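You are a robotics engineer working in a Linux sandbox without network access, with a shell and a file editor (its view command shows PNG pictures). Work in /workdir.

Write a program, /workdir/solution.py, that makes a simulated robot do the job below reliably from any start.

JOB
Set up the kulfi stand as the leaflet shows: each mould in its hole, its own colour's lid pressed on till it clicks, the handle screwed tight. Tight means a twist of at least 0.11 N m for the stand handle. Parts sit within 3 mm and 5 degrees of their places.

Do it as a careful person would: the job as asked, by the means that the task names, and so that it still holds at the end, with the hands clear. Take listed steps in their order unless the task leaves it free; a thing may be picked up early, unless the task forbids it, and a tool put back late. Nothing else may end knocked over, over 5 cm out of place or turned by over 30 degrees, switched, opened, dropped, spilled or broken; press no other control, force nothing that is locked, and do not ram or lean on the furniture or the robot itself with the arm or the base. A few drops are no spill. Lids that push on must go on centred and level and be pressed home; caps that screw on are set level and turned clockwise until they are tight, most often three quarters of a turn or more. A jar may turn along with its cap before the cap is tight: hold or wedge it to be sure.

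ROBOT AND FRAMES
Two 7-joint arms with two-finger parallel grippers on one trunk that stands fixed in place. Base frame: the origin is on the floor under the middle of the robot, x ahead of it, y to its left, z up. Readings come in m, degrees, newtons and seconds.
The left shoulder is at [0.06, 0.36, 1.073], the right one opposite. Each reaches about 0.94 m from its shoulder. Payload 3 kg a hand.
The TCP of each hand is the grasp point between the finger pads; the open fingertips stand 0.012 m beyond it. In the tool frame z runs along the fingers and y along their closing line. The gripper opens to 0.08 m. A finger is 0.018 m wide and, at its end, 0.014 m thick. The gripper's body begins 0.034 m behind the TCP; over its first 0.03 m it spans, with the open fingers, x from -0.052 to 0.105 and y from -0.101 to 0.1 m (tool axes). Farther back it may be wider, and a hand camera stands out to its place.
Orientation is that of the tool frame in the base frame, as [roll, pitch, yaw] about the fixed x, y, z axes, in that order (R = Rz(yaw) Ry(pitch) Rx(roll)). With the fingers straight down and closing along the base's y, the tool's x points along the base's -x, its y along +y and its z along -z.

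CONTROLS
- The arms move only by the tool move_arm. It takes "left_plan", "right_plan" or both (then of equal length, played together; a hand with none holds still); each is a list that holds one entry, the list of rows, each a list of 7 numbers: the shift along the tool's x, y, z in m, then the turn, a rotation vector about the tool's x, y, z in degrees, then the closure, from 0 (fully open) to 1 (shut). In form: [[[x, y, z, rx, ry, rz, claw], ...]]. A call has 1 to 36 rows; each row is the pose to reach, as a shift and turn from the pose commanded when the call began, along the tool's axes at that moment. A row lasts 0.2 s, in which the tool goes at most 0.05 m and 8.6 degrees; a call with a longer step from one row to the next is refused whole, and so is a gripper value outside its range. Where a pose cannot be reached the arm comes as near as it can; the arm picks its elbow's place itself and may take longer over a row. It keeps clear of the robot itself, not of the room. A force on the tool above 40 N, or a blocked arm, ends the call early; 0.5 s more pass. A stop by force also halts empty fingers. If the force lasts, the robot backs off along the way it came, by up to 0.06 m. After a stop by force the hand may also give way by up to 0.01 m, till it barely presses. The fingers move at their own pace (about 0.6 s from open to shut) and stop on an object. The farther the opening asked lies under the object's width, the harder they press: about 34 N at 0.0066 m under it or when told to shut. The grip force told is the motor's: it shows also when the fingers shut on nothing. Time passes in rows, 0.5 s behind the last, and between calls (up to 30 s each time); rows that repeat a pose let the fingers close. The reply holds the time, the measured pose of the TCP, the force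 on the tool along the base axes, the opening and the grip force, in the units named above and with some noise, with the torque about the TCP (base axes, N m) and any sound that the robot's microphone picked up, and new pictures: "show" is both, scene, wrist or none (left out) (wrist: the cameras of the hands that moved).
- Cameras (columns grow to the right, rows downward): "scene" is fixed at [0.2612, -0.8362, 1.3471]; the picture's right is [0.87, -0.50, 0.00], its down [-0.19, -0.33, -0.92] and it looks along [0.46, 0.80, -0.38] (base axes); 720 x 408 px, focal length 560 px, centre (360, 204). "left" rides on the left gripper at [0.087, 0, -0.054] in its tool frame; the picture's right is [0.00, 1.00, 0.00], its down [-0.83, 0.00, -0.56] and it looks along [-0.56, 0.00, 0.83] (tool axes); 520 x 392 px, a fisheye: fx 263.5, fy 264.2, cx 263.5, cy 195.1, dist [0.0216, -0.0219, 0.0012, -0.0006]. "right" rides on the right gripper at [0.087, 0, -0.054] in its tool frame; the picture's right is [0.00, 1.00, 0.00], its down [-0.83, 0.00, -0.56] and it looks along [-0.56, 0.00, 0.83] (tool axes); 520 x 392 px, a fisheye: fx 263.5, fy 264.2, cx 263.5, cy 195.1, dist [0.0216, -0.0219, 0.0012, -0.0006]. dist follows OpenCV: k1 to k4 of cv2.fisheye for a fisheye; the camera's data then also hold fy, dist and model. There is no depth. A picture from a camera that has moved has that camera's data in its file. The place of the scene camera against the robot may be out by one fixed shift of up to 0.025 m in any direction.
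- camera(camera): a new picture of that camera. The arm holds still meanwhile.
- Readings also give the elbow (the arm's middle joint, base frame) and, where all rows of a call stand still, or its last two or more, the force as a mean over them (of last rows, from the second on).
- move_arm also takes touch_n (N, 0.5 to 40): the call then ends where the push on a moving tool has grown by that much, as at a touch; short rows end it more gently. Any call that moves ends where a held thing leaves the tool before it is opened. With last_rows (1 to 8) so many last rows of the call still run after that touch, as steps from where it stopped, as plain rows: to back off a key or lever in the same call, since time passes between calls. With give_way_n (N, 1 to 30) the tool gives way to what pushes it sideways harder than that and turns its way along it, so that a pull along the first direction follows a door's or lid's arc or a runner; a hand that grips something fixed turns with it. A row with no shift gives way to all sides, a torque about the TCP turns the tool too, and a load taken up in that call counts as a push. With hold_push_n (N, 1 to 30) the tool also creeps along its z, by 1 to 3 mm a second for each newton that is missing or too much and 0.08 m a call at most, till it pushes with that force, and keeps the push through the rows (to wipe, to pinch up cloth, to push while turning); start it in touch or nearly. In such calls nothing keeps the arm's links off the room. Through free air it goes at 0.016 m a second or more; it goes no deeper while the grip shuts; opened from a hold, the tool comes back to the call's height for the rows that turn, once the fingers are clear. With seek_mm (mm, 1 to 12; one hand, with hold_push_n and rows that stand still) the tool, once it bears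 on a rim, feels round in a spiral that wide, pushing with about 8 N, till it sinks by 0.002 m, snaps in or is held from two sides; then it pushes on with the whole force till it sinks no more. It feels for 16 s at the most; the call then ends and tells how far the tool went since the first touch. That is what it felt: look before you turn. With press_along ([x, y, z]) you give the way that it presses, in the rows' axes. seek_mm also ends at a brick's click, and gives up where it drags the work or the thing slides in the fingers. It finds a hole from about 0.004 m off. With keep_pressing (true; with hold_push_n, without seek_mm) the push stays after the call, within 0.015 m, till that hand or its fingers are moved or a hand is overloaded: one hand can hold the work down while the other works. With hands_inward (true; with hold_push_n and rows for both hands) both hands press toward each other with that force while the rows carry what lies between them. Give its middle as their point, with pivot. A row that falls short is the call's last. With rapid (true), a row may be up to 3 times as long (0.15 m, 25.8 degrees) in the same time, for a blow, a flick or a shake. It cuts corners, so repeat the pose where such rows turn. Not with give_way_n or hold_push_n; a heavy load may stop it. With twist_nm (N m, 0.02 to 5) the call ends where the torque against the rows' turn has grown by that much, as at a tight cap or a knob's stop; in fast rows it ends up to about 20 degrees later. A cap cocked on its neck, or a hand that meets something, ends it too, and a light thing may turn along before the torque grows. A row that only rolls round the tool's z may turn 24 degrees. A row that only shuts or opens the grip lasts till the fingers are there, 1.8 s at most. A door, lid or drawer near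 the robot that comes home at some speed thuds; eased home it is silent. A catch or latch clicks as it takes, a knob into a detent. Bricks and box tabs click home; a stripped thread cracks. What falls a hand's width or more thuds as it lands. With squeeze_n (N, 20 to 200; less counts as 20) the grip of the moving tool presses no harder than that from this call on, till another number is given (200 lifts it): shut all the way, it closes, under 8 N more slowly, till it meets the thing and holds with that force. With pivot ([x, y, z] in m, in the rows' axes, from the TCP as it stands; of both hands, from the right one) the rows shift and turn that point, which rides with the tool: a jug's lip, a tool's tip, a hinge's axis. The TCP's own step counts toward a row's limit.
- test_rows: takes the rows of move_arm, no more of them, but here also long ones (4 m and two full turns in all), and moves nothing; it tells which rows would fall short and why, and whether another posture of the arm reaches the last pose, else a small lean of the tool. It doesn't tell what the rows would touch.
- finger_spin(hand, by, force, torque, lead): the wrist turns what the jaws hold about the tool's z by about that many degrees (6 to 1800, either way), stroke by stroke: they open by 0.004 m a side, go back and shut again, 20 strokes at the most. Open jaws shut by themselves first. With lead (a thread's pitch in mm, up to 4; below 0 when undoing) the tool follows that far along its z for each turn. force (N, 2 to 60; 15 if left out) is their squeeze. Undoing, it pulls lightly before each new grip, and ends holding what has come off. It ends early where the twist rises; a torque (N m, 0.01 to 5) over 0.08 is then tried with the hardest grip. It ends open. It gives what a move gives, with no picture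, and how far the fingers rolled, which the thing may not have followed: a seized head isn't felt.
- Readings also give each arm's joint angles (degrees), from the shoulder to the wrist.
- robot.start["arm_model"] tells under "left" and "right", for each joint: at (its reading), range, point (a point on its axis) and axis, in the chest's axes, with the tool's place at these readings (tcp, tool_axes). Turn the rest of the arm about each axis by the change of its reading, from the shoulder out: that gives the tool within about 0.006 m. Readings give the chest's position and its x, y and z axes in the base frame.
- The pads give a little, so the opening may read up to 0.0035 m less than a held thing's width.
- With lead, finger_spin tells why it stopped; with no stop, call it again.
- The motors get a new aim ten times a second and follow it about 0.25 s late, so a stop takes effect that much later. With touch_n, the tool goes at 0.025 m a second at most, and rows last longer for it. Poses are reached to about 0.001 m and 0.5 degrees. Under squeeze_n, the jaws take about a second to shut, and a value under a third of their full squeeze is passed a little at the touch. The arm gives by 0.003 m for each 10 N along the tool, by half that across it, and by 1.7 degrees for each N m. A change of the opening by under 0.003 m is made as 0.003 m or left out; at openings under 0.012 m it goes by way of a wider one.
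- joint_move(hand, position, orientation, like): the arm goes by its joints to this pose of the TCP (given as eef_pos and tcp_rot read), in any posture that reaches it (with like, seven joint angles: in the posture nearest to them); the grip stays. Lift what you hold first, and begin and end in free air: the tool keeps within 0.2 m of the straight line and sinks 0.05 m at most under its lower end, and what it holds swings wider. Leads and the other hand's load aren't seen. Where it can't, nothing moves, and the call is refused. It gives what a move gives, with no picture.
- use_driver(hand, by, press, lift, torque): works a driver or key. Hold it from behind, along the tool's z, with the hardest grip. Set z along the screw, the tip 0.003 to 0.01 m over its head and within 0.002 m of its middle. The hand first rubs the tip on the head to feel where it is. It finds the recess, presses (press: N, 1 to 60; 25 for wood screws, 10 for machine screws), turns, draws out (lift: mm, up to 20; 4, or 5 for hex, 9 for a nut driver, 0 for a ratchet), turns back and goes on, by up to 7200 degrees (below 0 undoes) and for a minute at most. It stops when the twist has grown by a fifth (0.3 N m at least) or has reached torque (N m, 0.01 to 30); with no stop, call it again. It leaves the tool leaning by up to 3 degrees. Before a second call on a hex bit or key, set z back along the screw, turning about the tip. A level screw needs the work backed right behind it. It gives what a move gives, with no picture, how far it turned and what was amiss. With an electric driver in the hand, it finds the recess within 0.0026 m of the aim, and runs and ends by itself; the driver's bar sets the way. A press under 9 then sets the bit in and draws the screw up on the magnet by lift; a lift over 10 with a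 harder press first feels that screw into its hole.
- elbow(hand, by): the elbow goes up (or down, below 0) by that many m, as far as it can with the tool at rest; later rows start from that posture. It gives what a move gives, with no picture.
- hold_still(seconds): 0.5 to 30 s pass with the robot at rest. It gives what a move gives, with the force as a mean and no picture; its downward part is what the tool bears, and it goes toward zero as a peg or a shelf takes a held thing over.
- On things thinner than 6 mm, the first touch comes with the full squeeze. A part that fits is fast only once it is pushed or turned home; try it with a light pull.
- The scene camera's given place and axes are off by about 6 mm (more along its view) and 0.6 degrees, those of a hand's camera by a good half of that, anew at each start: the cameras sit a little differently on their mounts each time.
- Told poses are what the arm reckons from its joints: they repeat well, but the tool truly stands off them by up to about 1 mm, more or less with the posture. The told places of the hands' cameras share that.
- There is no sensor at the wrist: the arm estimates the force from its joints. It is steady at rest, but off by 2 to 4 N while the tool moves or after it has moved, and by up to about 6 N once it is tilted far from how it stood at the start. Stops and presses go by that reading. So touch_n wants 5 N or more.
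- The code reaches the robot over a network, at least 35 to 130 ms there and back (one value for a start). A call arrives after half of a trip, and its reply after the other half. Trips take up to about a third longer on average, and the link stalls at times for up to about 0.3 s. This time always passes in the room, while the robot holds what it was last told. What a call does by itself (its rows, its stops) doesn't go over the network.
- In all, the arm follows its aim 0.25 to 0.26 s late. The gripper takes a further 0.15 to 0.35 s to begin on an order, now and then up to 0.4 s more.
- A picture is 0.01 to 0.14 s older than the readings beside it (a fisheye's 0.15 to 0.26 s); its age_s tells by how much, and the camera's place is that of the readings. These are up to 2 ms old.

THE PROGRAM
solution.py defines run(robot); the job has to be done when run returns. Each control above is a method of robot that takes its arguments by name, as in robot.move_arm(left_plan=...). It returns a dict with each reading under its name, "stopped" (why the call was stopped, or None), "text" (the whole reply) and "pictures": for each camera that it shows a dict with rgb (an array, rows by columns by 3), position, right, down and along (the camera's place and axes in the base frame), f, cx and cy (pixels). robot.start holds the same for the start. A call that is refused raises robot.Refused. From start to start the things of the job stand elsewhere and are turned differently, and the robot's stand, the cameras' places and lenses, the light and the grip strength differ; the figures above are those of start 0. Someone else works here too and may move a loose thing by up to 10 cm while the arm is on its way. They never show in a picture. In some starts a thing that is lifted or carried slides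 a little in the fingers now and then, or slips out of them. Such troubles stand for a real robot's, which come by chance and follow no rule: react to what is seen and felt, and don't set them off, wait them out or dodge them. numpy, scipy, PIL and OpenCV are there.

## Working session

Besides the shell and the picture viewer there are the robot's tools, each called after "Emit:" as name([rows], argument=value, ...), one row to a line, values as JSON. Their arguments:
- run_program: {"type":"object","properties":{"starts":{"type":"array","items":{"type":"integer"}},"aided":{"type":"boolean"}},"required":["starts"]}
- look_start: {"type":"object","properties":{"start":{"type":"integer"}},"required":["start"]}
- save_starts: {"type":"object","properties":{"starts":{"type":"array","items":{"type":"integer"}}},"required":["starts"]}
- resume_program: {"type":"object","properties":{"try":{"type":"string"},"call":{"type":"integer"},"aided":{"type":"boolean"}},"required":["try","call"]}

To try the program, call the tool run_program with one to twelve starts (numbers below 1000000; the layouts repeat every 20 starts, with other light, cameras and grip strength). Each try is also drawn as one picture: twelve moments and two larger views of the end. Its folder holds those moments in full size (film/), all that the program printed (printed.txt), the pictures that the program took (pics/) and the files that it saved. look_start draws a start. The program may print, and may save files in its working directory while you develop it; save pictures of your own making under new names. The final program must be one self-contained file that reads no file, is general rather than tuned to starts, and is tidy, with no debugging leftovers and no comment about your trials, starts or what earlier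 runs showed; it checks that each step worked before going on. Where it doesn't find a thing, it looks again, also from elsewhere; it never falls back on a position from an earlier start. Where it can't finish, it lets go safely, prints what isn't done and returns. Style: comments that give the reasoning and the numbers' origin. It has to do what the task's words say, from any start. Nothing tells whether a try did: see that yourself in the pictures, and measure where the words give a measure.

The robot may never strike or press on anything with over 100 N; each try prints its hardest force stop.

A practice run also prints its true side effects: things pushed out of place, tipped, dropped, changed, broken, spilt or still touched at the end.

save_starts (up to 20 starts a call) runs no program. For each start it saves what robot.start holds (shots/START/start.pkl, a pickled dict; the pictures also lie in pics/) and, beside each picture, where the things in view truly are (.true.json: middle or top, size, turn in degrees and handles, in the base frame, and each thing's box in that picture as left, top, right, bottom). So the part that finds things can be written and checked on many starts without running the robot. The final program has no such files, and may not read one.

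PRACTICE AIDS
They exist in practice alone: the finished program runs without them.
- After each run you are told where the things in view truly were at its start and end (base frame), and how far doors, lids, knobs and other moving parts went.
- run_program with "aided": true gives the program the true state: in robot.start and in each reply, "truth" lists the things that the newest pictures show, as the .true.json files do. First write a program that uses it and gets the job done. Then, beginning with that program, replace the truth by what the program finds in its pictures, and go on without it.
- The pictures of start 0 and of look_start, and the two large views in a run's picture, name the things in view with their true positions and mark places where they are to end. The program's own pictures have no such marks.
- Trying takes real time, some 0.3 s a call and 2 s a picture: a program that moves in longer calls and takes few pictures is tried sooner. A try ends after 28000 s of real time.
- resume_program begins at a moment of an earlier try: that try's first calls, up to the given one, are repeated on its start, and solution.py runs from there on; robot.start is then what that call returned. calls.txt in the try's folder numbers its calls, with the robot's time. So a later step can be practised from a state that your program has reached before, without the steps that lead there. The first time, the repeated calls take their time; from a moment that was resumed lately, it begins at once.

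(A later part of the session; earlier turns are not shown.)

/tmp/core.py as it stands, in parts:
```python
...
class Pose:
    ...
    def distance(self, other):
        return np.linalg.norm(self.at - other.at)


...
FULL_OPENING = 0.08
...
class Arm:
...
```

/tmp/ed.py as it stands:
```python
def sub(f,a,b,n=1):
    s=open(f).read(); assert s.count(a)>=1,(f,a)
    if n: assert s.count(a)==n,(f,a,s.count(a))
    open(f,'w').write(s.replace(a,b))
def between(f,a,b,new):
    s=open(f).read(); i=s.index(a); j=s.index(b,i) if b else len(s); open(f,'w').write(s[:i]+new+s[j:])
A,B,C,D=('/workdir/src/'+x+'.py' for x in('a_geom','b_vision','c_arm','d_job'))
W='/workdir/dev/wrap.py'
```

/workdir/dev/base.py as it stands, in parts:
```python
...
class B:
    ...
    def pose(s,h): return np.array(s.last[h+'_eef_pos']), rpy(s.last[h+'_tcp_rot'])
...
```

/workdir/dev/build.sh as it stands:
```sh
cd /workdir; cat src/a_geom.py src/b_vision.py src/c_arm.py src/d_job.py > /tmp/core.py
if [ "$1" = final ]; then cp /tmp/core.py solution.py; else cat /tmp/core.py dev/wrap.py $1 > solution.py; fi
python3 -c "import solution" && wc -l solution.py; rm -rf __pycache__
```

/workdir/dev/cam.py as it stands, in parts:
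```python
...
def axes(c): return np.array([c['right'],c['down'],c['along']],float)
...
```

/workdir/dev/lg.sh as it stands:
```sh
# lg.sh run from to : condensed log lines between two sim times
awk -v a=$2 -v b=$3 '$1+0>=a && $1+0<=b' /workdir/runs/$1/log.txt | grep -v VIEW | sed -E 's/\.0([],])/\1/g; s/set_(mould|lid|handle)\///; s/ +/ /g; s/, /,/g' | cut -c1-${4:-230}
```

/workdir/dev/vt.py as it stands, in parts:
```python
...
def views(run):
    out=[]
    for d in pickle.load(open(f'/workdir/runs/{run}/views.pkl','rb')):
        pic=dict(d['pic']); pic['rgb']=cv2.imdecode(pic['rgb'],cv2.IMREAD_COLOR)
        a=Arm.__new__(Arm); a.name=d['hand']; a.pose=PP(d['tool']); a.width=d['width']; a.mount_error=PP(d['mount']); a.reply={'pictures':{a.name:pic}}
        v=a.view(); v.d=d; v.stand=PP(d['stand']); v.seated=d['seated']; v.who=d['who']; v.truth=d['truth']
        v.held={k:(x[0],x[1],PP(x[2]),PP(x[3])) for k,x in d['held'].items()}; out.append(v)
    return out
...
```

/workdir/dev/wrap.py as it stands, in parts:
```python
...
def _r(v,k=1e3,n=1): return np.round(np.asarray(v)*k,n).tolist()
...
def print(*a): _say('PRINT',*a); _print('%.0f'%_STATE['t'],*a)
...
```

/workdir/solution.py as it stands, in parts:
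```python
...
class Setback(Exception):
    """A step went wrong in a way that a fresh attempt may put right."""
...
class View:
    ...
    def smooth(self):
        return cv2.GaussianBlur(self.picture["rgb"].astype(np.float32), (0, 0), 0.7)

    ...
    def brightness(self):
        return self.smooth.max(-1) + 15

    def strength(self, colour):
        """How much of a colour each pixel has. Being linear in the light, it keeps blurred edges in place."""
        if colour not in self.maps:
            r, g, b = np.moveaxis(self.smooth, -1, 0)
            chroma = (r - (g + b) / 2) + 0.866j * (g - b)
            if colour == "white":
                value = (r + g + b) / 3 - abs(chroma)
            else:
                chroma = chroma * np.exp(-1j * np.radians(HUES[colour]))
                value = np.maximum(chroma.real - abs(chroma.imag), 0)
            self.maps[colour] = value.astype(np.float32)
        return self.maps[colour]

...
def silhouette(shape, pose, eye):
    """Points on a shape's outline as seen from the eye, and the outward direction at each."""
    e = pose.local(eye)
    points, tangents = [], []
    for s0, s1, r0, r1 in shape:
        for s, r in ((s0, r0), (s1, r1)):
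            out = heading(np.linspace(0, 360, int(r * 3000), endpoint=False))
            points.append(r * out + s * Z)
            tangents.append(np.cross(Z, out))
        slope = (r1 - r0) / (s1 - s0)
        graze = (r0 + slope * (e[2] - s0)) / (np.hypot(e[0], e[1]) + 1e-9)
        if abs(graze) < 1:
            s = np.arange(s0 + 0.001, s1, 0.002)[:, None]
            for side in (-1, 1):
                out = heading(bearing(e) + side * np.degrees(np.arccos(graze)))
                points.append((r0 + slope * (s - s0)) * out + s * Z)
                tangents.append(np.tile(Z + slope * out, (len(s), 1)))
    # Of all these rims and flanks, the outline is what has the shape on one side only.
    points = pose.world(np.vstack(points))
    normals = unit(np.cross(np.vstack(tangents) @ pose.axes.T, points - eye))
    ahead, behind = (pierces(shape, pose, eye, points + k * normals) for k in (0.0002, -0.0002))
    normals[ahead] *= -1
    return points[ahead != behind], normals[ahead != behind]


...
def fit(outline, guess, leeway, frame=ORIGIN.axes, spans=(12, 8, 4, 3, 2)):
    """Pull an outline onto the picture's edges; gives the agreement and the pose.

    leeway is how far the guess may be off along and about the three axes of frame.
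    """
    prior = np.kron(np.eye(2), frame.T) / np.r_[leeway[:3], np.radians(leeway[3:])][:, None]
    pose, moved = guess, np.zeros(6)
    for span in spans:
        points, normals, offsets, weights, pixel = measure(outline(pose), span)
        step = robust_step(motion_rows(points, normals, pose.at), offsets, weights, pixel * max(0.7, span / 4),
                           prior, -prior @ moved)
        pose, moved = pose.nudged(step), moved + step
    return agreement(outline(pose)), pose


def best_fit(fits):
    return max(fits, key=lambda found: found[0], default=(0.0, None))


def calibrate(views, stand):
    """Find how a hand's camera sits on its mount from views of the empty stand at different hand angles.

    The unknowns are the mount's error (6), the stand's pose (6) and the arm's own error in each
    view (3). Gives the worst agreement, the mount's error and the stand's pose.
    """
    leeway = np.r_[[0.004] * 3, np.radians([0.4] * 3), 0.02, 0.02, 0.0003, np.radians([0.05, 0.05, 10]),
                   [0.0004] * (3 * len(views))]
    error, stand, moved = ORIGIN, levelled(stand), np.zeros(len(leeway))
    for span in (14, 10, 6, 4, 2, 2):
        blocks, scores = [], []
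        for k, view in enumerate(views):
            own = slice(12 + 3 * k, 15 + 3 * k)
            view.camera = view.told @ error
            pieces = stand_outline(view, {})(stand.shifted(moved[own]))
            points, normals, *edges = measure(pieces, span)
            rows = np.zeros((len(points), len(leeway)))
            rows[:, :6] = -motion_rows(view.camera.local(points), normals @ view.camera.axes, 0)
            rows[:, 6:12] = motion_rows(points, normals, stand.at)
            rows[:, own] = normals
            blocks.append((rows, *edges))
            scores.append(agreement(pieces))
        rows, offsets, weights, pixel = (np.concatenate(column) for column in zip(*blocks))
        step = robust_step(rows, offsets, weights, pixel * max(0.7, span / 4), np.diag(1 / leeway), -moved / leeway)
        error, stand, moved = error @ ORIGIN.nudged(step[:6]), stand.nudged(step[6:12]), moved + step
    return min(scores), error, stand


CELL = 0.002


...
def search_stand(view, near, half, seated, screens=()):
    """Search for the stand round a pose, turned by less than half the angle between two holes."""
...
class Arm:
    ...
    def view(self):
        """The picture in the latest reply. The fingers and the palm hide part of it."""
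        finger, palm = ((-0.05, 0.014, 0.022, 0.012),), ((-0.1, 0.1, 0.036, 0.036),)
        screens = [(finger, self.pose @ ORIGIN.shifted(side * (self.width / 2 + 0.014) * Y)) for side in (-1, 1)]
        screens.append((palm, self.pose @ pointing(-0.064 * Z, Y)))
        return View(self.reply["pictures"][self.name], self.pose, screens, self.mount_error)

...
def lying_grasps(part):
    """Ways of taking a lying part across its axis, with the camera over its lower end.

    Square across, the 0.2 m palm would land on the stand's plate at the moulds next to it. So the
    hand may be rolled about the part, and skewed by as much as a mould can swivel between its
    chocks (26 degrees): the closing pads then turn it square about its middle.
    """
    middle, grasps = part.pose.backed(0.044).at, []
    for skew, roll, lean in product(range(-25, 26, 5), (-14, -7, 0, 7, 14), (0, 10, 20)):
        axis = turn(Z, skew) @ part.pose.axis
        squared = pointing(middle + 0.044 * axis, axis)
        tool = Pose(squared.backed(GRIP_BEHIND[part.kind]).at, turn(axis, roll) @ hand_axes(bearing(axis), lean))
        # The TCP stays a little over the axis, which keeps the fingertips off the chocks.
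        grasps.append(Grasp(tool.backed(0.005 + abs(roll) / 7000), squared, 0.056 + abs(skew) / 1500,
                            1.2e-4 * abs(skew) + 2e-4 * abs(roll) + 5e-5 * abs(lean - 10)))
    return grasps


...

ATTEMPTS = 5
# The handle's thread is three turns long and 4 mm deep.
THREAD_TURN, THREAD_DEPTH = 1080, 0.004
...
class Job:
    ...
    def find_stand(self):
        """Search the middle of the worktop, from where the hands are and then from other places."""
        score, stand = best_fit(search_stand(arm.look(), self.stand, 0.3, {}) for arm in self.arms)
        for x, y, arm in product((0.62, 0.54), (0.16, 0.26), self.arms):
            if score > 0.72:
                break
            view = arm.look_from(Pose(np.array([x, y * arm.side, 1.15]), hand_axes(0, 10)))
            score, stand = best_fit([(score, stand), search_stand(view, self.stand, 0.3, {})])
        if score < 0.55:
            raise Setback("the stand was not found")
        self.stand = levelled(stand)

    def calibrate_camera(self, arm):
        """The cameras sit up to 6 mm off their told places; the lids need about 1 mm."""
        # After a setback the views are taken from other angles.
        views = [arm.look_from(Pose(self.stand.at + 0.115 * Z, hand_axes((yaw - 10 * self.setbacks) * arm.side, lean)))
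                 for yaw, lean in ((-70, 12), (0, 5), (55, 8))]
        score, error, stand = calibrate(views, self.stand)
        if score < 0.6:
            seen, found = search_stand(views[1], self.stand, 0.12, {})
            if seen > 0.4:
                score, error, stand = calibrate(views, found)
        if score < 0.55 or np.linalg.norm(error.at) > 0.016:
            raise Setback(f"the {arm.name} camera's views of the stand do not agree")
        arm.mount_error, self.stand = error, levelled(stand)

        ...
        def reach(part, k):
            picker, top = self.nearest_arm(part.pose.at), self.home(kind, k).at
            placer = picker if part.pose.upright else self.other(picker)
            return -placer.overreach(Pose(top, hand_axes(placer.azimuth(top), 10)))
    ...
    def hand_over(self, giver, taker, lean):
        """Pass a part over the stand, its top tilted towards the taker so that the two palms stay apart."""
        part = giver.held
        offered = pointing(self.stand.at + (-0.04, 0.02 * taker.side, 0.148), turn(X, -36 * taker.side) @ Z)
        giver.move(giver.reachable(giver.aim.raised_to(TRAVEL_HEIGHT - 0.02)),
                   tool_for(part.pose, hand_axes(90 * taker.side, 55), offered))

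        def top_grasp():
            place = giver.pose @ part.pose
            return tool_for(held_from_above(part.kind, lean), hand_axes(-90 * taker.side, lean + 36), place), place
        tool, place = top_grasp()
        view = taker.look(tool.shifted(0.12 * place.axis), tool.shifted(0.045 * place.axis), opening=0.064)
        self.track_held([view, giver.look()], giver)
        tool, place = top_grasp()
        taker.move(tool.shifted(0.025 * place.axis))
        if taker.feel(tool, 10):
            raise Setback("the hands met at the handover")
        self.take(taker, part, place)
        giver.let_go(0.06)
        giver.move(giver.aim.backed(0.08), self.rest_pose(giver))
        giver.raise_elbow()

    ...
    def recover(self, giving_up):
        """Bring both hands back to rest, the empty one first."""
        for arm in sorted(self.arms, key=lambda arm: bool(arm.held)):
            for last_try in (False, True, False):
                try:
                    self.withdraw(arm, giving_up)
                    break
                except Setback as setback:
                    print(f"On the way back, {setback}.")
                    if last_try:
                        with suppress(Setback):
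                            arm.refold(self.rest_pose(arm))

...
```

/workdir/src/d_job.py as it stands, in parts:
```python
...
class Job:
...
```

Emit:
run_program(starts=[566,608,524,650,300], aided=true)

```text
start 566: the program ran to its end; ended at 120 s after 51 calls; force stops 0; side effects: none; picture: runs/019_start566/film.png
truly, at the start (base frame, m): kulfi stand middle [0.681, -0.074, 0.907], turned -86.0 degrees; green kulfi mould middle [0.731, 0.247, 0.882], turned -89.0 degrees; orange kulfi mould middle [0.73, 0.167, 0.882], turned -89.0 degrees; pink kulfi mould middle [0.728, 0.087, 0.882], turned -89.0 degrees; green kulfi mould middle [0.725, -0.318, 0.882], turned -91.0 degrees; orange kulfi mould middle [0.72, -0.398, 0.882], turned -91.0 degrees; pink kulfi mould middle [0.729, -0.238, 0.882], turned -91.0 degrees; green mould lid middle [0.624, 0.089, 0.873], turned 179.0 degrees; orange mould lid middle [0.627, 0.249, 0.873], turned 179.0 degrees; pink mould lid middle [0.625, 0.169, 0.873], turned 179.0 degrees; green mould lid middle [0.62, -0.312, 0.873], turned 177.0 degrees; orange mould lid middle [0.616, -0.392, 0.873], turned 177.0 degrees; pink mould lid middle [0.625, -0.232, 0.873], turned 177.0 degrees; stand handle middle [0.696, -0.498, 0.902], turned 170.0 degrees; kitchen scale tare button middle [0.614, 0.375, 0.879], slid to -0.0 (shut 0.0, open 0.002); blue tray middle [0.687, 0.168, 0.866], turned -91.0 degrees
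truly, at the end (base frame, m): kulfi stand middle [0.68, -0.074, 0.907], turned -86.0 degrees; green kulfi mould middle [0.731, 0.247, 0.882], turned -88.0 degrees; orange kulfi mould middle [0.73, 0.167, 0.882], turned -88.0 degrees; pink kulfi mould middle [0.728, -0.041, 0.916], turned 129.0 degrees; green kulfi mould middle [0.725, -0.318, 0.882], turned -91.0 degrees; orange kulfi mould middle [0.72, -0.398, 0.882], turned -91.0 degrees; pink kulfi mould middle [0.629, -0.108, 0.916], turned 65.0 degrees; green mould lid middle [0.624, 0.089, 0.873], turned 179.0 degrees; orange mould lid middle [0.627, 0.249, 0.873], turned 179.0 degrees; pink mould lid middle [0.625, 0.169, 0.873], turned 179.0 degrees; green mould lid middle [0.62, -0.312, 0.873], turned 177.0 degrees; orange mould lid middle [0.616, -0.392, 0.873], turned 177.0 degrees; pink mould lid middle [0.625, -0.232, 0.873], turned 177.0 degrees; stand handle middle [0.696, -0.498, 0.902], turned 170.0 degrees; grey tray middle [0.682, -0.315, 0.866], turned -93.0 degrees; handle holder middle [0.696, -0.498, 0.869], turned -100.0 degrees
truly, parts that move: kitchen scale tare button slides from 0 (shut) to 2 (open) mm: -0 at the start, -0 to -0 on the way, -0 at the end
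120 Not done: rest.

start 608: the program ran to its end; ended at 123 s after 54 calls; force stops 0; side effects: none; picture: runs/019_start608/film.png
truly, at the start (base frame, m): kulfi stand middle [0.695, 0.03, 0.907], turned -90.0 degrees; green kulfi mould middle [0.718, 0.353, 0.882], turned -88.0 degrees; orange kulfi mould middle [0.718, 0.273, 0.882], turned -88.0 degrees; pink kulfi mould middle [0.718, 0.193, 0.882], turned -88.0 degrees; green kulfi mould middle [0.722, -0.205, 0.882], turned -88.0 degrees; orange kulfi mould middle [0.721, -0.285, 0.882], turned -88.0 degrees; pink kulfi mould middle [0.722, -0.125, 0.882], turned -88.0 degrees; green mould lid middle [0.614, 0.193, 0.873], turned 180.0 degrees; orange mould lid middle [0.614, 0.353, 0.873], turned 180.0 degrees; pink mould lid middle [0.614, 0.273, 0.873], turned 180.0 degrees; green mould lid middle [0.617, -0.203, 0.873], turned 179.0 degrees; orange mould lid middle [0.616, -0.283, 0.873], turned 179.0 degrees; pink mould lid middle [0.618, -0.123, 0.873], turned 179.0 degrees; stand handle middle [0.717, -0.414, 0.902], turned -149.0 degrees; grey tray middle [0.679, -0.204, 0.866], turned -91.0 degrees; handle holder middle [0.717, -0.414, 0.869], turned -59.0 degrees
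truly, at the end (base frame, m): kulfi stand middle [0.695, 0.03, 0.907], turned -90.0 degrees; green kulfi mould middle [0.719, 0.349, 0.882], turned -87.0 degrees; orange kulfi mould middle [0.719, 0.268, 0.882], turned -87.0 degrees; pink kulfi mould middle [0.642, -0.001, 0.916], turned 103.0 degrees; green kulfi mould middle [0.722, -0.203, 0.882], turned -88.0 degrees; orange kulfi mould middle [0.721, -0.283, 0.882], turned -88.0 degrees; pink kulfi mould middle [0.746, 0.06, 0.916], turned 81.0 degrees; green mould lid middle [0.614, 0.19, 0.873], turned 180.0 degrees; orange mould lid middle [0.614, 0.35, 0.873], turned 180.0 degrees; pink mould lid middle [0.614, 0.27, 0.873], turned 180.0 degrees; green mould lid middle [0.617, -0.2, 0.873], turned 180.0 degrees; orange mould lid middle [0.617, -0.28, 0.873], turned 180.0 degrees; pink mould lid middle [0.618, -0.12, 0.873], turned 180.0 degrees; stand handle middle [0.717, -0.414, 0.902], turned -149.0 degrees; blue tray middle [0.676, 0.27, 0.866], turned -90.0 degrees; grey tray middle [0.679, -0.2, 0.866], turned -90.0 degrees
truly, parts that move: kitchen scale tare button slides from 0 (shut) to 2 (open) mm: -0 at the start, -0 to -0 on the way, -0 at the end
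123 Not done: rest.

start 524: the program ran to its end; ended at 128 s after 54 calls; force stops 0; side effects: none; picture: runs/019_start524/film.png
truly, at the start (base frame, m): kulfi stand middle [0.69, 0.033, 0.907], turned -96.0 degrees; green kulfi mould middle [0.722, 0.363, 0.882], turned -89.0 degrees; orange kulfi mould middle [0.72, 0.283, 0.882], turned -89.0 degrees; pink kulfi mould middle [0.717, 0.203, 0.882], turned -89.0 degrees; green kulfi mould middle [0.729, -0.209, 0.882], turned -86.0 degrees; orange kulfi mould middle [0.731, -0.289, 0.882], turned -86.0 degrees; pink kulfi mould middle [0.728, -0.129, 0.882], turned -86.0 degrees; green mould lid middle [0.613, 0.206, 0.873], turned 178.0 degrees; orange mould lid middle [0.618, 0.366, 0.873], turned 178.0 degrees; pink mould lid middle [0.615, 0.286, 0.873], turned 178.0 degrees; green mould lid middle [0.625, -0.211, 0.873], turned -179.0 degrees; orange mould lid middle [0.626, -0.291, 0.873], turned -179.0 degrees; pink mould lid middle [0.623, -0.131, 0.873], turned -179.0 degrees; stand handle middle [0.688, -0.403, 0.902], turned 162.0 degrees; grey tray middle [0.687, -0.21, 0.866], turned -89.0 degrees; blue tray middle [0.677, 0.284, 0.866], turned -92.0 degrees
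truly, at the end (base frame, m): kulfi stand middle [0.69, 0.033, 0.907], turned -96.0 degrees; green kulfi mould middle [0.722, 0.362, 0.882], turned -89.0 degrees; orange kulfi mould middle [0.72, 0.282, 0.882], turned -89.0 degrees; pink kulfi mould middle [0.634, 0.008, 0.916], turned 143.0 degrees; green kulfi mould middle [0.729, -0.206, 0.882], turned -86.0 degrees; orange kulfi mould middle [0.731, -0.285, 0.882], turned -86.0 degrees; pink kulfi mould middle [0.743, 0.058, 0.916], turned 83.0 degrees; green mould lid middle [0.613, 0.205, 0.873], turned 178.0 degrees; orange mould lid middle [0.618, 0.365, 0.873], turned 178.0 degrees; pink mould lid middle [0.615, 0.285, 0.873], turned 178.0 degrees; green mould lid middle [0.625, -0.209, 0.873], turned -179.0 degrees; orange mould lid middle [0.626, -0.289, 0.873], turned -179.0 degrees; pink mould lid middle [0.623, -0.129, 0.873], turned -179.0 degrees; stand handle middle [0.688, -0.403, 0.902], turned 162.0 degrees; blue tray middle [0.677, 0.283, 0.866], turned -92.0 degrees; kitchen scale tare button middle [0.614, 0.475, 0.879], slid to -0.0 (shut 0.0, open 0.002)
truly, parts that move: kitchen scale tare button slides from 0 (shut) to 2 (open) mm: -0 at the start, -0 to -0 on the way, -0 at the end
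128 Not done: rest.

start 650: the program ran to its end; ended at 124 s after 51 calls; force stops 0; side effects: none; picture: runs/019_start650/film.png
truly, at the start (base frame, m): kulfi stand middle [0.682, -0.085, 0.907], turned -96.0 degrees; green kulfi mould middle [0.733, 0.26, 0.882], turned -88.0 degrees; orange kulfi mould middle [0.733, 0.18, 0.882], turned -88.0 degrees; pink kulfi mould middle [0.733, 0.1, 0.882], turned -88.0 degrees; green kulfi mould middle [0.723, -0.329, 0.882], turned -87.0 degrees; orange kulfi mould middle [0.724, -0.409, 0.882], turned -87.0 degrees; pink kulfi mould middle [0.722, -0.249, 0.882], turned -87.0 degrees; green mould lid middle [0.628, 0.1, 0.873], turned 180.0 degrees; orange mould lid middle [0.628, 0.26, 0.873], turned 180.0 degrees; pink mould lid middle [0.628, 0.18, 0.873], turned 180.0 degrees; green mould lid middle [0.619, -0.33, 0.873], turned -179.0 degrees; orange mould lid middle [0.62, -0.41, 0.873], turned -179.0 degrees; pink mould lid middle [0.617, -0.25, 0.873], turned -179.0 degrees; stand handle middle [0.718, -0.514, 0.902], turned 169.0 degrees; grey tray middle [0.68, -0.329, 0.866], turned -89.0 degrees; blue tray middle [0.69, 0.18, 0.866], turned -90.0 degrees
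truly, at the end (base frame, m): kulfi stand middle [0.682, -0.085, 0.907], turned -96.0 degrees; green kulfi mould middle [0.733, 0.26, 0.882], turned -88.0 degrees; orange kulfi mould middle [0.733, 0.18, 0.882], turned -88.0 degrees; pink kulfi mould middle [0.736, -0.062, 0.916], turned 130.0 degrees; green kulfi mould middle [0.723, -0.329, 0.882], turned -87.0 degrees; orange kulfi mould middle [0.724, -0.409, 0.882], turned -87.0 degrees; pink kulfi mould middle [0.627, -0.108, 0.916], turned 66.0 degrees; green mould lid middle [0.628, 0.1, 0.873], turned 180.0 degrees; orange mould lid middle [0.628, 0.26, 0.873], turned 180.0 degrees; pink mould lid middle [0.628, 0.18, 0.873], turned 180.0 degrees; green mould lid middle [0.618, -0.331, 0.873], turned -179.0 degrees; orange mould lid middle [0.62, -0.411, 0.873], turned -179.0 degrees; pink mould lid middle [0.617, -0.251, 0.873], turned -179.0 degrees; stand handle middle [0.718, -0.514, 0.902], turned 169.0 degrees; grey tray middle [0.68, -0.33, 0.866], turned -89.0 degrees; kulfi stand leaflet middle [0.905, -0.07, 0.993], turned -90.0 degrees
124 Not done: rest.

start 300: the program ran to its end; ended at 125 s after 54 calls; force stops 0; side effects: none; picture: runs/019_start300/film.png
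truly, at the start (base frame, m): kulfi stand middle [0.744, -0.002, 0.907], turned -90.0 degrees; green kulfi mould middle [0.782, 0.31, 0.882], turned -88.0 degrees; orange kulfi mould middle [0.782, 0.23, 0.882], turned -88.0 degrees; pink kulfi mould middle [0.782, 0.15, 0.882], turned -88.0 degrees; green kulfi mould middle [0.772, -0.273, 0.882], turned -87.0 degrees; orange kulfi mould middle [0.773, -0.353, 0.882], turned -87.0 degrees; pink kulfi mould middle [0.772, -0.193, 0.882], turned -87.0 degrees; green mould lid middle [0.678, 0.15, 0.873], turned 180.0 degrees; orange mould lid middle [0.678, 0.31, 0.873], turned -180.0 degrees; pink mould lid middle [0.678, 0.23, 0.873], turned 180.0 degrees; green mould lid middle [0.668, -0.274, 0.873], turned -180.0 degrees; orange mould lid middle [0.668, -0.354, 0.873], turned -180.0 degrees; pink mould lid middle [0.668, -0.194, 0.873], turned -180.0 degrees; stand handle middle [0.764, -0.475, 0.902], turned -178.0 degrees; kitchen scale tare button middle [0.664, 0.425, 0.879], slid to -0.0 (shut 0.0, open 0.002); blue tray middle [0.74, 0.23, 0.866], turned -90.0 degrees
truly, at the end (base frame, m): kulfi stand middle [0.743, -0.001, 0.907], turned -89.0 degrees; green kulfi mould middle [0.781, 0.306, 0.882], turned -88.0 degrees; orange kulfi mould middle [0.781, 0.226, 0.882], turned -88.0 degrees; pink kulfi mould middle [0.69, -0.032, 0.916], turned 125.0 degrees; green kulfi mould middle [0.772, -0.274, 0.882], turned -87.0 degrees; orange kulfi mould middle [0.772, -0.354, 0.882], turned -87.0 degrees; pink kulfi mould middle [0.793, 0.029, 0.916], turned 82.0 degrees; green mould lid middle [0.676, 0.143, 0.873], turned 179.0 degrees; orange mould lid middle [0.677, 0.304, 0.873], turned 179.0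 degrees; pink mould lid middle [0.676, 0.224, 0.873], turned 179.0 degrees; green mould lid middle [0.668, -0.274, 0.873], turned -180.0 degrees; orange mould lid middle [0.668, -0.354, 0.873], turned -180.0 degrees; pink mould lid middle [0.668, -0.194, 0.873], turned -180.0 degrees; stand handle middle [0.764, -0.475, 0.902], turned -178.0 degrees; kitchen scale tare button middle [0.664, 0.425, 0.879], slid to -0.0 (shut 0.0, open 0.002); blue tray middle [0.738, 0.223, 0.866], turned -91.0 degrees
truly, parts that move: kitchen scale tare button slides from 0 (shut) to 2 (open) mm: -0 at the start, -0 to -0 on the way, -0 at the end
125 Not done: rest.
```

```bash
cd /workdir && for r in 608 524 300; do echo $r; grep -B1 -A14 -E "pick 2 \{'squeeze_n': 24\}.* w 0.0(3[7-9]|4)" runs/019_start$r/log.txt | grep -E 'pick|HELD' | sed -E 's/\.0([],])/\1/g; s/ +/ /g; s/, /,/g; s/ q \[.*//; s/_work\///' | cut -c1-170; done; python3 /tmp/pw.py 019 | tail -10 | cut -c1-130
```

```text
608
 38.0 #16 r pick 11 {'touch_n': 10} [731.7,-131.5,890.6] [166.2,0.3,156.4] w 0.0729 F [-0.7,1.4,0.4] T 0.02
 40.7 #17 r pick 2 {'squeeze_n': 24} [732.7,-131.4,890.5] [166.2,0.3,156.5] w 0.039 F [-0.8,0.2,0.7] T 0.09
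 41.9 #18 r pick 2 [732.7,-131.4,890.4] [166.2,0.3,156.5] w 0.0519 F [-0.4,0.4,0.4] T 0.09
 42.9 #19 r pick 2 {'touch_n': 10} [726.1,-128.4,889.3] [166.2,0.4,156.5] w 0.0519 F [-1.1,1.2,1.2] T -0.05
 44.6 #20 r pick 2 [725.5,-128.5,890.6] [166,0.2,156.8] w 0.0342 F [-0.7,0.2,2.4] T 0.19
 45.6 #21 r pick 2 [722.6,-135.3,917.6] [166.3,-0.1,156.7] w 0.0342 F [-1.1,2.1,-0.4] T -0.07
 55.6 #24 HELD mould q 0.94 change [-4.7,-0.5,-4.7] [-0.1,-2.1,0.6] | fit err [-0.2,-1.8,0.1] tilt 33.8/35 | prior err [-0.3,-3.1,-5.6] tilt 35.9/35 
524
 85.8 #35 l pick 11 {'touch_n': 10} [729,208.2,890.5] [-166.3,0.2,-158.8] w 0.0739 F [0.2,1,0.5] T 0.13
 88.2 #36 l pick 2 {'squeeze_n': 24} [728.8,208.3,891.4] [-166.3,0.3,-158.8] w 0.0401 F [0.1,0.6,3.4] T 0.11
 89.4 #37 l pick 2 [729,207.9,891.5] [-166.4,0.3,-158.8] w 0.0519 F [0.1,-0.3,4.1] T 0.09
 90.6 #38 l pick 2 {'touch_n': 10} [725.3,207.9,891.5] [-166.5,0.2,-158.9] w 0.0523 F [0.2,-0.4,3] T 0.09
 92.6 #39 l pick 2 [725.7,208.2,890.6] [-166.2,0.6,-158.9] w 0.0351 F [0,2.7,2.9] T 0.17
 94.1 #40 l pick 2 [723.8,214.1,919.5] [-166.2,0.5,-159] w 0.0349 F [0.4,0.6,-0.9] T -0.13
 103.9 #43 HELD mould q 0.85 change [-1.3,0.2,-2.2] [-0.1,-0.1,0.8] | fit err [0.3,-0.3,-0.5] tilt 35.5/36 | prior err [-0.4,-0.9,-2.8] tilt 35.7/36 
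300
 84.6 #35 l pick 11 {'touch_n': 10} [793.9,156.6,890.7] [-166,0.2,-158.1] w 0.0729 F [0.8,-0.6,1.9] T -0.22
 86.7 #36 l pick 2 {'squeeze_n': 24} [793.7,156.2,891.2] [-166.2,0.6,-158.1] w 0.0389 F [0.4,0.8,3.8] T -0.28
 88.1 #37 l pick 2 [793.6,156,889.6] [-166.2,0.6,-158.1] w 0.0518 F [0.7,0.4,1] T -0.3
 89.1 #38 l pick 2 {'touch_n': 10} [787.9,153.4,888.9] [-166.1,0.6,-158.1] w 0.0518 F [1.1,-0.1,1] T -0.19
 90.9 #39 l pick 2 [787.6,152.5,890.5] [-166.2,0.4,-158.4] w 0.0352 F [2,-1.1,3.9] T -0.18
 91.8 #40 l pick 2 [784.9,159.3,917.6] [-166.3,0.3,-158.3] w 0.0352 F [0.9,-0.4,-1.6] T -0.22
 101.9 #43 HELD mould q 0.87 change [1,0.7,-0.2] [0.4,1.7,-2.3] | fit err [0.5,-1.7,-0.3] tilt 37.5/38 | prior err [1.6,-3.6,-0.6] tilt 35.8/38 
start524 t88.2 l skew 23 lean 0 roll -14 room 8.3 w 40.1->51.9  q 0.85 change [-1.3, 0.2, -2.2] [-0.1, -0.1, 0.8] | fit err F[0.1,
start608 t40.7 r skew -22 lean 0 roll 14 room 4.5 w 39.0->51.9  q 0.94 change [-4.7, -0.5, -4.7] [-0.1, -2.1, 0.6] | fit er F[-0.8
start300 t86.7 l skew 23 lean 0 roll -14 room 5.8 w 38.9->51.8  q 0.87 change [1.0, 0.7, -0.2] [0.4, 1.7, -2.3] | fit err [ F[0.4,
start524 t41.9 r skew -23 lean 0 roll 14 room 8.4 w 34.7->34.7  q 0.82 change [0.9, -2.7, -2.3] [-1.0, -2.5, 6.5] | fit err F[-0.2
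start650 t42.0 l skew 10 lean -0 roll 0 room 11.9 w 34.5->34.5  q 0.84 change [-1.1, -2.6, -0.9] [-0.9, -1.0, 5.8] | fit er F[0.1,
start608 t88.9 l skew 23 lean 0 roll -14 room 6.1 w 34.2->34.2  q 0.86 change [-0.4, -1.0, 0.6] [-0.5, 1.1, 3.2] | fit err  F[0.4,
start300 t43.0 r skew -14 lean -0 roll 0 room 12.0 w 34.0->34.0  q 0.91 change [-0.9, 2.2, -1.4] [0.8, -1.0, -5.4] | fit err F[0.0
start650 t87.8 r skew -25 lean -0 roll 0 room 8.8 w 33.8->33.8  q 0.96 change [-0.3, 2.4, -2.4] [0.7, -1.2, -4.6] | fit err F[0.6,
start566 t85.7 r skew -20 lean -0 roll 0 room 11.5 w 33.8->33.8  q 0.72 change [-0.1, 2.7, -2.3] [0.5, -2.4, -3.3] | fit err F[0.1
start566 t41.8 l skew 25 lean -0 roll 0 room 9.6 w 33.4->33.4  q 0.62 change [-2.5, 1.7, -0.3] [0.3, -0.6, -1.6] | fit err F[-1.2,
```

```bash
cd /workdir && cat > /tmp/e24.py <<'EOF'
import sys; sys.path.insert(0,'/tmp')
from ed import *
sub(B,'''        return self.smooth.max(-1) + 15
''','''        """The 15 grey levels keep the grain of dark pixels from passing for colour."""
        return self.smooth.max(-1) + 15
''')
sub(B,'''        if colour == "white":
            return np.clip(self.strength(colour) / 140, 0, 1)
''','''        if colour == "white":
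            # Lit white plastic is some 140 grey levels or more.
            return np.clip(self.strength(colour) / 140, 0, 1)
''')
sub(B,'''"""Points on a shape's outline as seen from the eye, and the outward direction at each."""''',
      '''"""Points about 2 mm apart on a shape's outline as seen from the eye, and the outward direction at each."""''')
sub(B,'''    view (3). Gives the worst agreement, the mount's error and the stand's pose.
''','''    view (3); the leeways of the first and last are the robot's stated errors. Gives the worst
    agreement, the mount's error and the stand's pose.
''')
sub(B,'''CELL = 0.002
''','''# Searches lay the picture onto a level grid; cells of 2 mm land well within a fit's reach.
CELL = 0.002
''')
sub(B,'''    leeway is how far the guess may be off along and about the three axes of frame.
''','''    leeway is how far the guess may be off along and about the three axes of frame; spans is how
    many pixels each round searches, from coarse to fine.
''')
sub(C,'''"""The picture in the latest reply. The fingers and the palm hide part of it."""''',
      '''"""The picture in the latest reply. The fingers and the palm, taken as cones, hide part of it."""''')
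sub(D,'''        # The TCP stays a little over the axis, which keeps the fingertips off the chocks.
''','''        # The TCP stays a little over the axis, which keeps the fingertips off the chocks, and a
        # skewed part takes up more of the opening.
''')
sub(D,'''ATTEMPTS = 5
''','''# Enough for a step to get over a moved part, a slip and a poor view in a row.
ATTEMPTS = 5
# How much of the stand's outline a fit must match: beyond doubt, to go on with while the stand is not yet
# known, and to go on with near where it was last seen, when a hand and a part may shade it.
STAND_SURE, STAND_FOUND, STAND_TRACKED = 0.72, 0.55, 0.45
''')
sub(D,'if score > 0.72:','if score > STAND_SURE:')
sub(D,'''        if score < 0.55:
            raise Setback("the stand was not found")''','''        if score < STAND_FOUND:
            raise Setback("the stand was not found")''')
sub(D,'''        if score < 0.6:
            seen, found = search_stand(views[1], self.stand, 0.12, {})
''','''        if score < 0.6:
            # The stand may have been moved since it was found.
            seen, found = search_stand(views[1], self.stand, 0.12, {})
''')
sub(D,'if score < 0.55 or np.linalg.norm(error.at) > 0.016:','if score < STAND_FOUND or np.linalg.norm(error.at) > 0.016:')
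sub(D,'''        if score < 0.6:
            score, stand = best_fit([(score, stand), search_stand(view, self.stand, 0.13, seated, screens)])
        if score < 0.45:
''','''        if score < 0.6:
            # It may have been moved, by up to 0.1 m.
            score, stand = best_fit([(score, stand), search_stand(view, self.stand, 0.13, seated, screens)])
        if score < STAND_TRACKED:
''')
sub(D,'''        if score < 0.55:
            return
        # A lid''','''        # With hardly half of the outline matched, what was known before is the better guess.
        if score < 0.55:
            return
        # A lid''')
sub(D,'''        part = giver.held
        offered =''','''        part = giver.held
        # At this height its lower end clears the filled stand, and both wrists are within their ranges.
        offered =''')
sub(D,'''            for last_try in (False, True, False):
''','''            for count in range(3):
''')
sub(D,'''                    if last_try:
''','''                    # A way that fails twice is most likely barred by a joint's stop.
                    if count == 1:
''')
EOF
python3 /tmp/e24.py && sh dev/build.sh final && awk 'length>120{print FILENAME": "FNR": "length}' solution.py; grep -niE 'start [0-9]|trial|earlier run|debug|TODO|truth|open\(|pickle' solution.py; cp -r src /tmp/src_v5; sed -n '/^# -* job/,/# ---- finding things/p' solution.py; sed -n '/    def take(/,/    def hand_over/p' solution.py
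```

```text
1423 solution.py
# --------------------------------------------------------------------------------------- job

# Enough for a step to get over a moved part, a slip and a poor view in a row.
ATTEMPTS = 5
# How much of the stand's outline a fit must match: beyond doubt, to go on with while the stand is not yet
# known, and to go on with near where it was last seen, when a hand and a part may shade it.
STAND_SURE, STAND_FOUND, STAND_TRACKED = 0.72, 0.55, 0.45
# The handle's thread is three turns long and 4 mm deep.
THREAD_TURN, THREAD_DEPTH = 1080, 0.004
# The job asks for 0.11 N m. A reading of the twist is good to about 0.03 N m, at worst to 0.09 N m.
TIGHT, TWIST_ERROR, WORST_TWIST_ERROR = 0.11, 0.03, 0.09


def colour_for(hole):
    return "white" if hole is None else PLAN[hole]


def count_near(pose, poses, within):
    return sum(pose.distance(other) < within for other in poses)


class Job:
    def __init__(self, robot):
        self.arms = Arm(robot, "left"), Arm(robot, "right")
        # Until the stand is found, this is the middle of the search: straight ahead, within both arms' reach.
        self.stand = Pose(np.array([0.65, 0, PLATE_TOP]), turn(Z, FIRST_HOLE))
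        self.leaflet_foot = None
        # The loose parts, the poses in which they were first seen, and poses where a close look found none.
        self.loose, self.laid_out, self.vacant = [], [], []
        # What is in each hole; the key None is the stud.
        self.seated = {}
        self.clicked = set()
        # How far the handle has been turned, and the twist that it took at the end of each stroke.
        self.screwed, self.twists = 0, [0, 0]
        self.setbacks = 0

    def other(self, arm):
        return self.arms[arm is self.arms[0]]

    def nearest_arm(self, at):
        return min(self.arms, key=lambda arm: np.linalg.norm(at - arm.shoulder))

    def home(self, kind, hole):
        return hole_pose(self.stand, hole, SEATED_TOP[kind])

    def rest_pose(self, arm):
        """Over the arm's own tray, clear of the other arm's work, with the whole tray in view."""
        return arm.reachable(Pose(self.stand.at + (-0.07, 0.31 * arm.side, 0.17), hand_axes(0, 5)))

    def park(self, arm):
        if arm.aim.distance(self.rest_pose(arm)) > 0.02:
            arm.move(*arm.route(self.rest_pose(arm)))
        arm.raise_elbow()

    # ---- finding things
    def take(arm, part, pose):
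        """Shut the hand on a part at that pose and check by the opening that it has it."""
        # The thin moulds go oval in the full grip of 34 N.
        arm.grip(0, squeeze_n=24 if part.kind == "mould" else 200)
        least, most = WIDTHS[part.kind]
        if part.kind == "mould" and most < arm.width < 0.046:
            # A pad has caught the flange, so the hand shuts again farther from it. On the neck a little
            # will do; a lying mould has been drawn some 7 mm along by its flange as the pads turned it.
            on_neck = pose.local(arm.pose.at)[2] > -0.015
            arm.grip(0.052)
            arm.feel(arm.aim.shifted((0.003 if on_neck else -0.007) * pose.axis), 10)
            arm.grip(0)
            pose = pose if on_neck else pose.backed(0.007)
        if not least < arm.width < most:
            arm.grip(FULL_OPENING if arm.width > 0.05 else 0.06)
            raise Setback(f"the {arm.name} hand missed the {part}")
        # The pads centre it between them.
        local = arm.pose.inverse() @ pose
        arm.held = Part(part.kind, part.colour, pointing(local.at * (1, 0, 1), unit(local.axis * (1, 0, 1))))
        arm.source = None

    def hand_over(self, giver, taker, lean):
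```

```bash
cd /workdir && cat > dev/inject3.py <<'EOF'

# ======================= development: deliberate drops from carrying height
import zlib as _zlib
_INJ={}
def _drop(arm):
    c=float(1-(arm.width+0.012)/FULL_OPENING); r=arm.robot
    r.move_arm(**{arm.name+'_plan':[[[0,0,0,0,0,0,c]]*2]},show='none'); r.move_arm(**{arm.name+'_plan':[[[0,0,0,0,0,0,1.0]]*2]},show='none')
_fill=Job.fill; _move=Arm.move
def _f(self,kind,hole,again):
    if not _INJ:
        g=np.random.default_rng(_zlib.crc32(repr(self.arms[0].robot.start['left_eef_pos']).encode()))
        _INJ['plan']={('mould',int(g.integers(6))):g.uniform(0.2,1),('lid',int(g.integers(6))):g.uniform(0.2,1),('handle',None):g.uniform(0.2,0.8)}
    _INJ['now']=(kind,hole); _fill(self,kind,hole,again)
Job.fill=_f
def _m(self,*goals,**k):
    if self.held and self.source and len(goals)>1 and _INJ.get('now') in _INJ.get('plan',{}):
        f=_INJ['plan'].pop(_INJ['now']); P=[self.aim,*goals]; d=np.cumsum([0]+[a.distance(b)+1e-6 for a,b in zip(P,P[1:])]); i=int(np.searchsorted(d,f*d[-1])); t=(f*d[-1]-d[i-1])/(d[i]-d[i-1])
        a,b=P[i-1],P[i]; mid=Pose(a.at+t*(b.at-a.at),a.axes@Rotation.from_rotvec(t*Rotation.from_matrix(a.axes.T@b.axes).as_rotvec()).as_matrix())
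        _move(self,*P[1:i],mid); print('INJECT',self.held,_INJ['now'][1],_r(mid.at-_STATE['job'].stand.at,1e3,0)); _drop(self)
    _move(self,*goals,**k)
Arm.move=_m
EOF
sh dev/build.sh dev/inject3.py
```

```text
1518 solution.py
```

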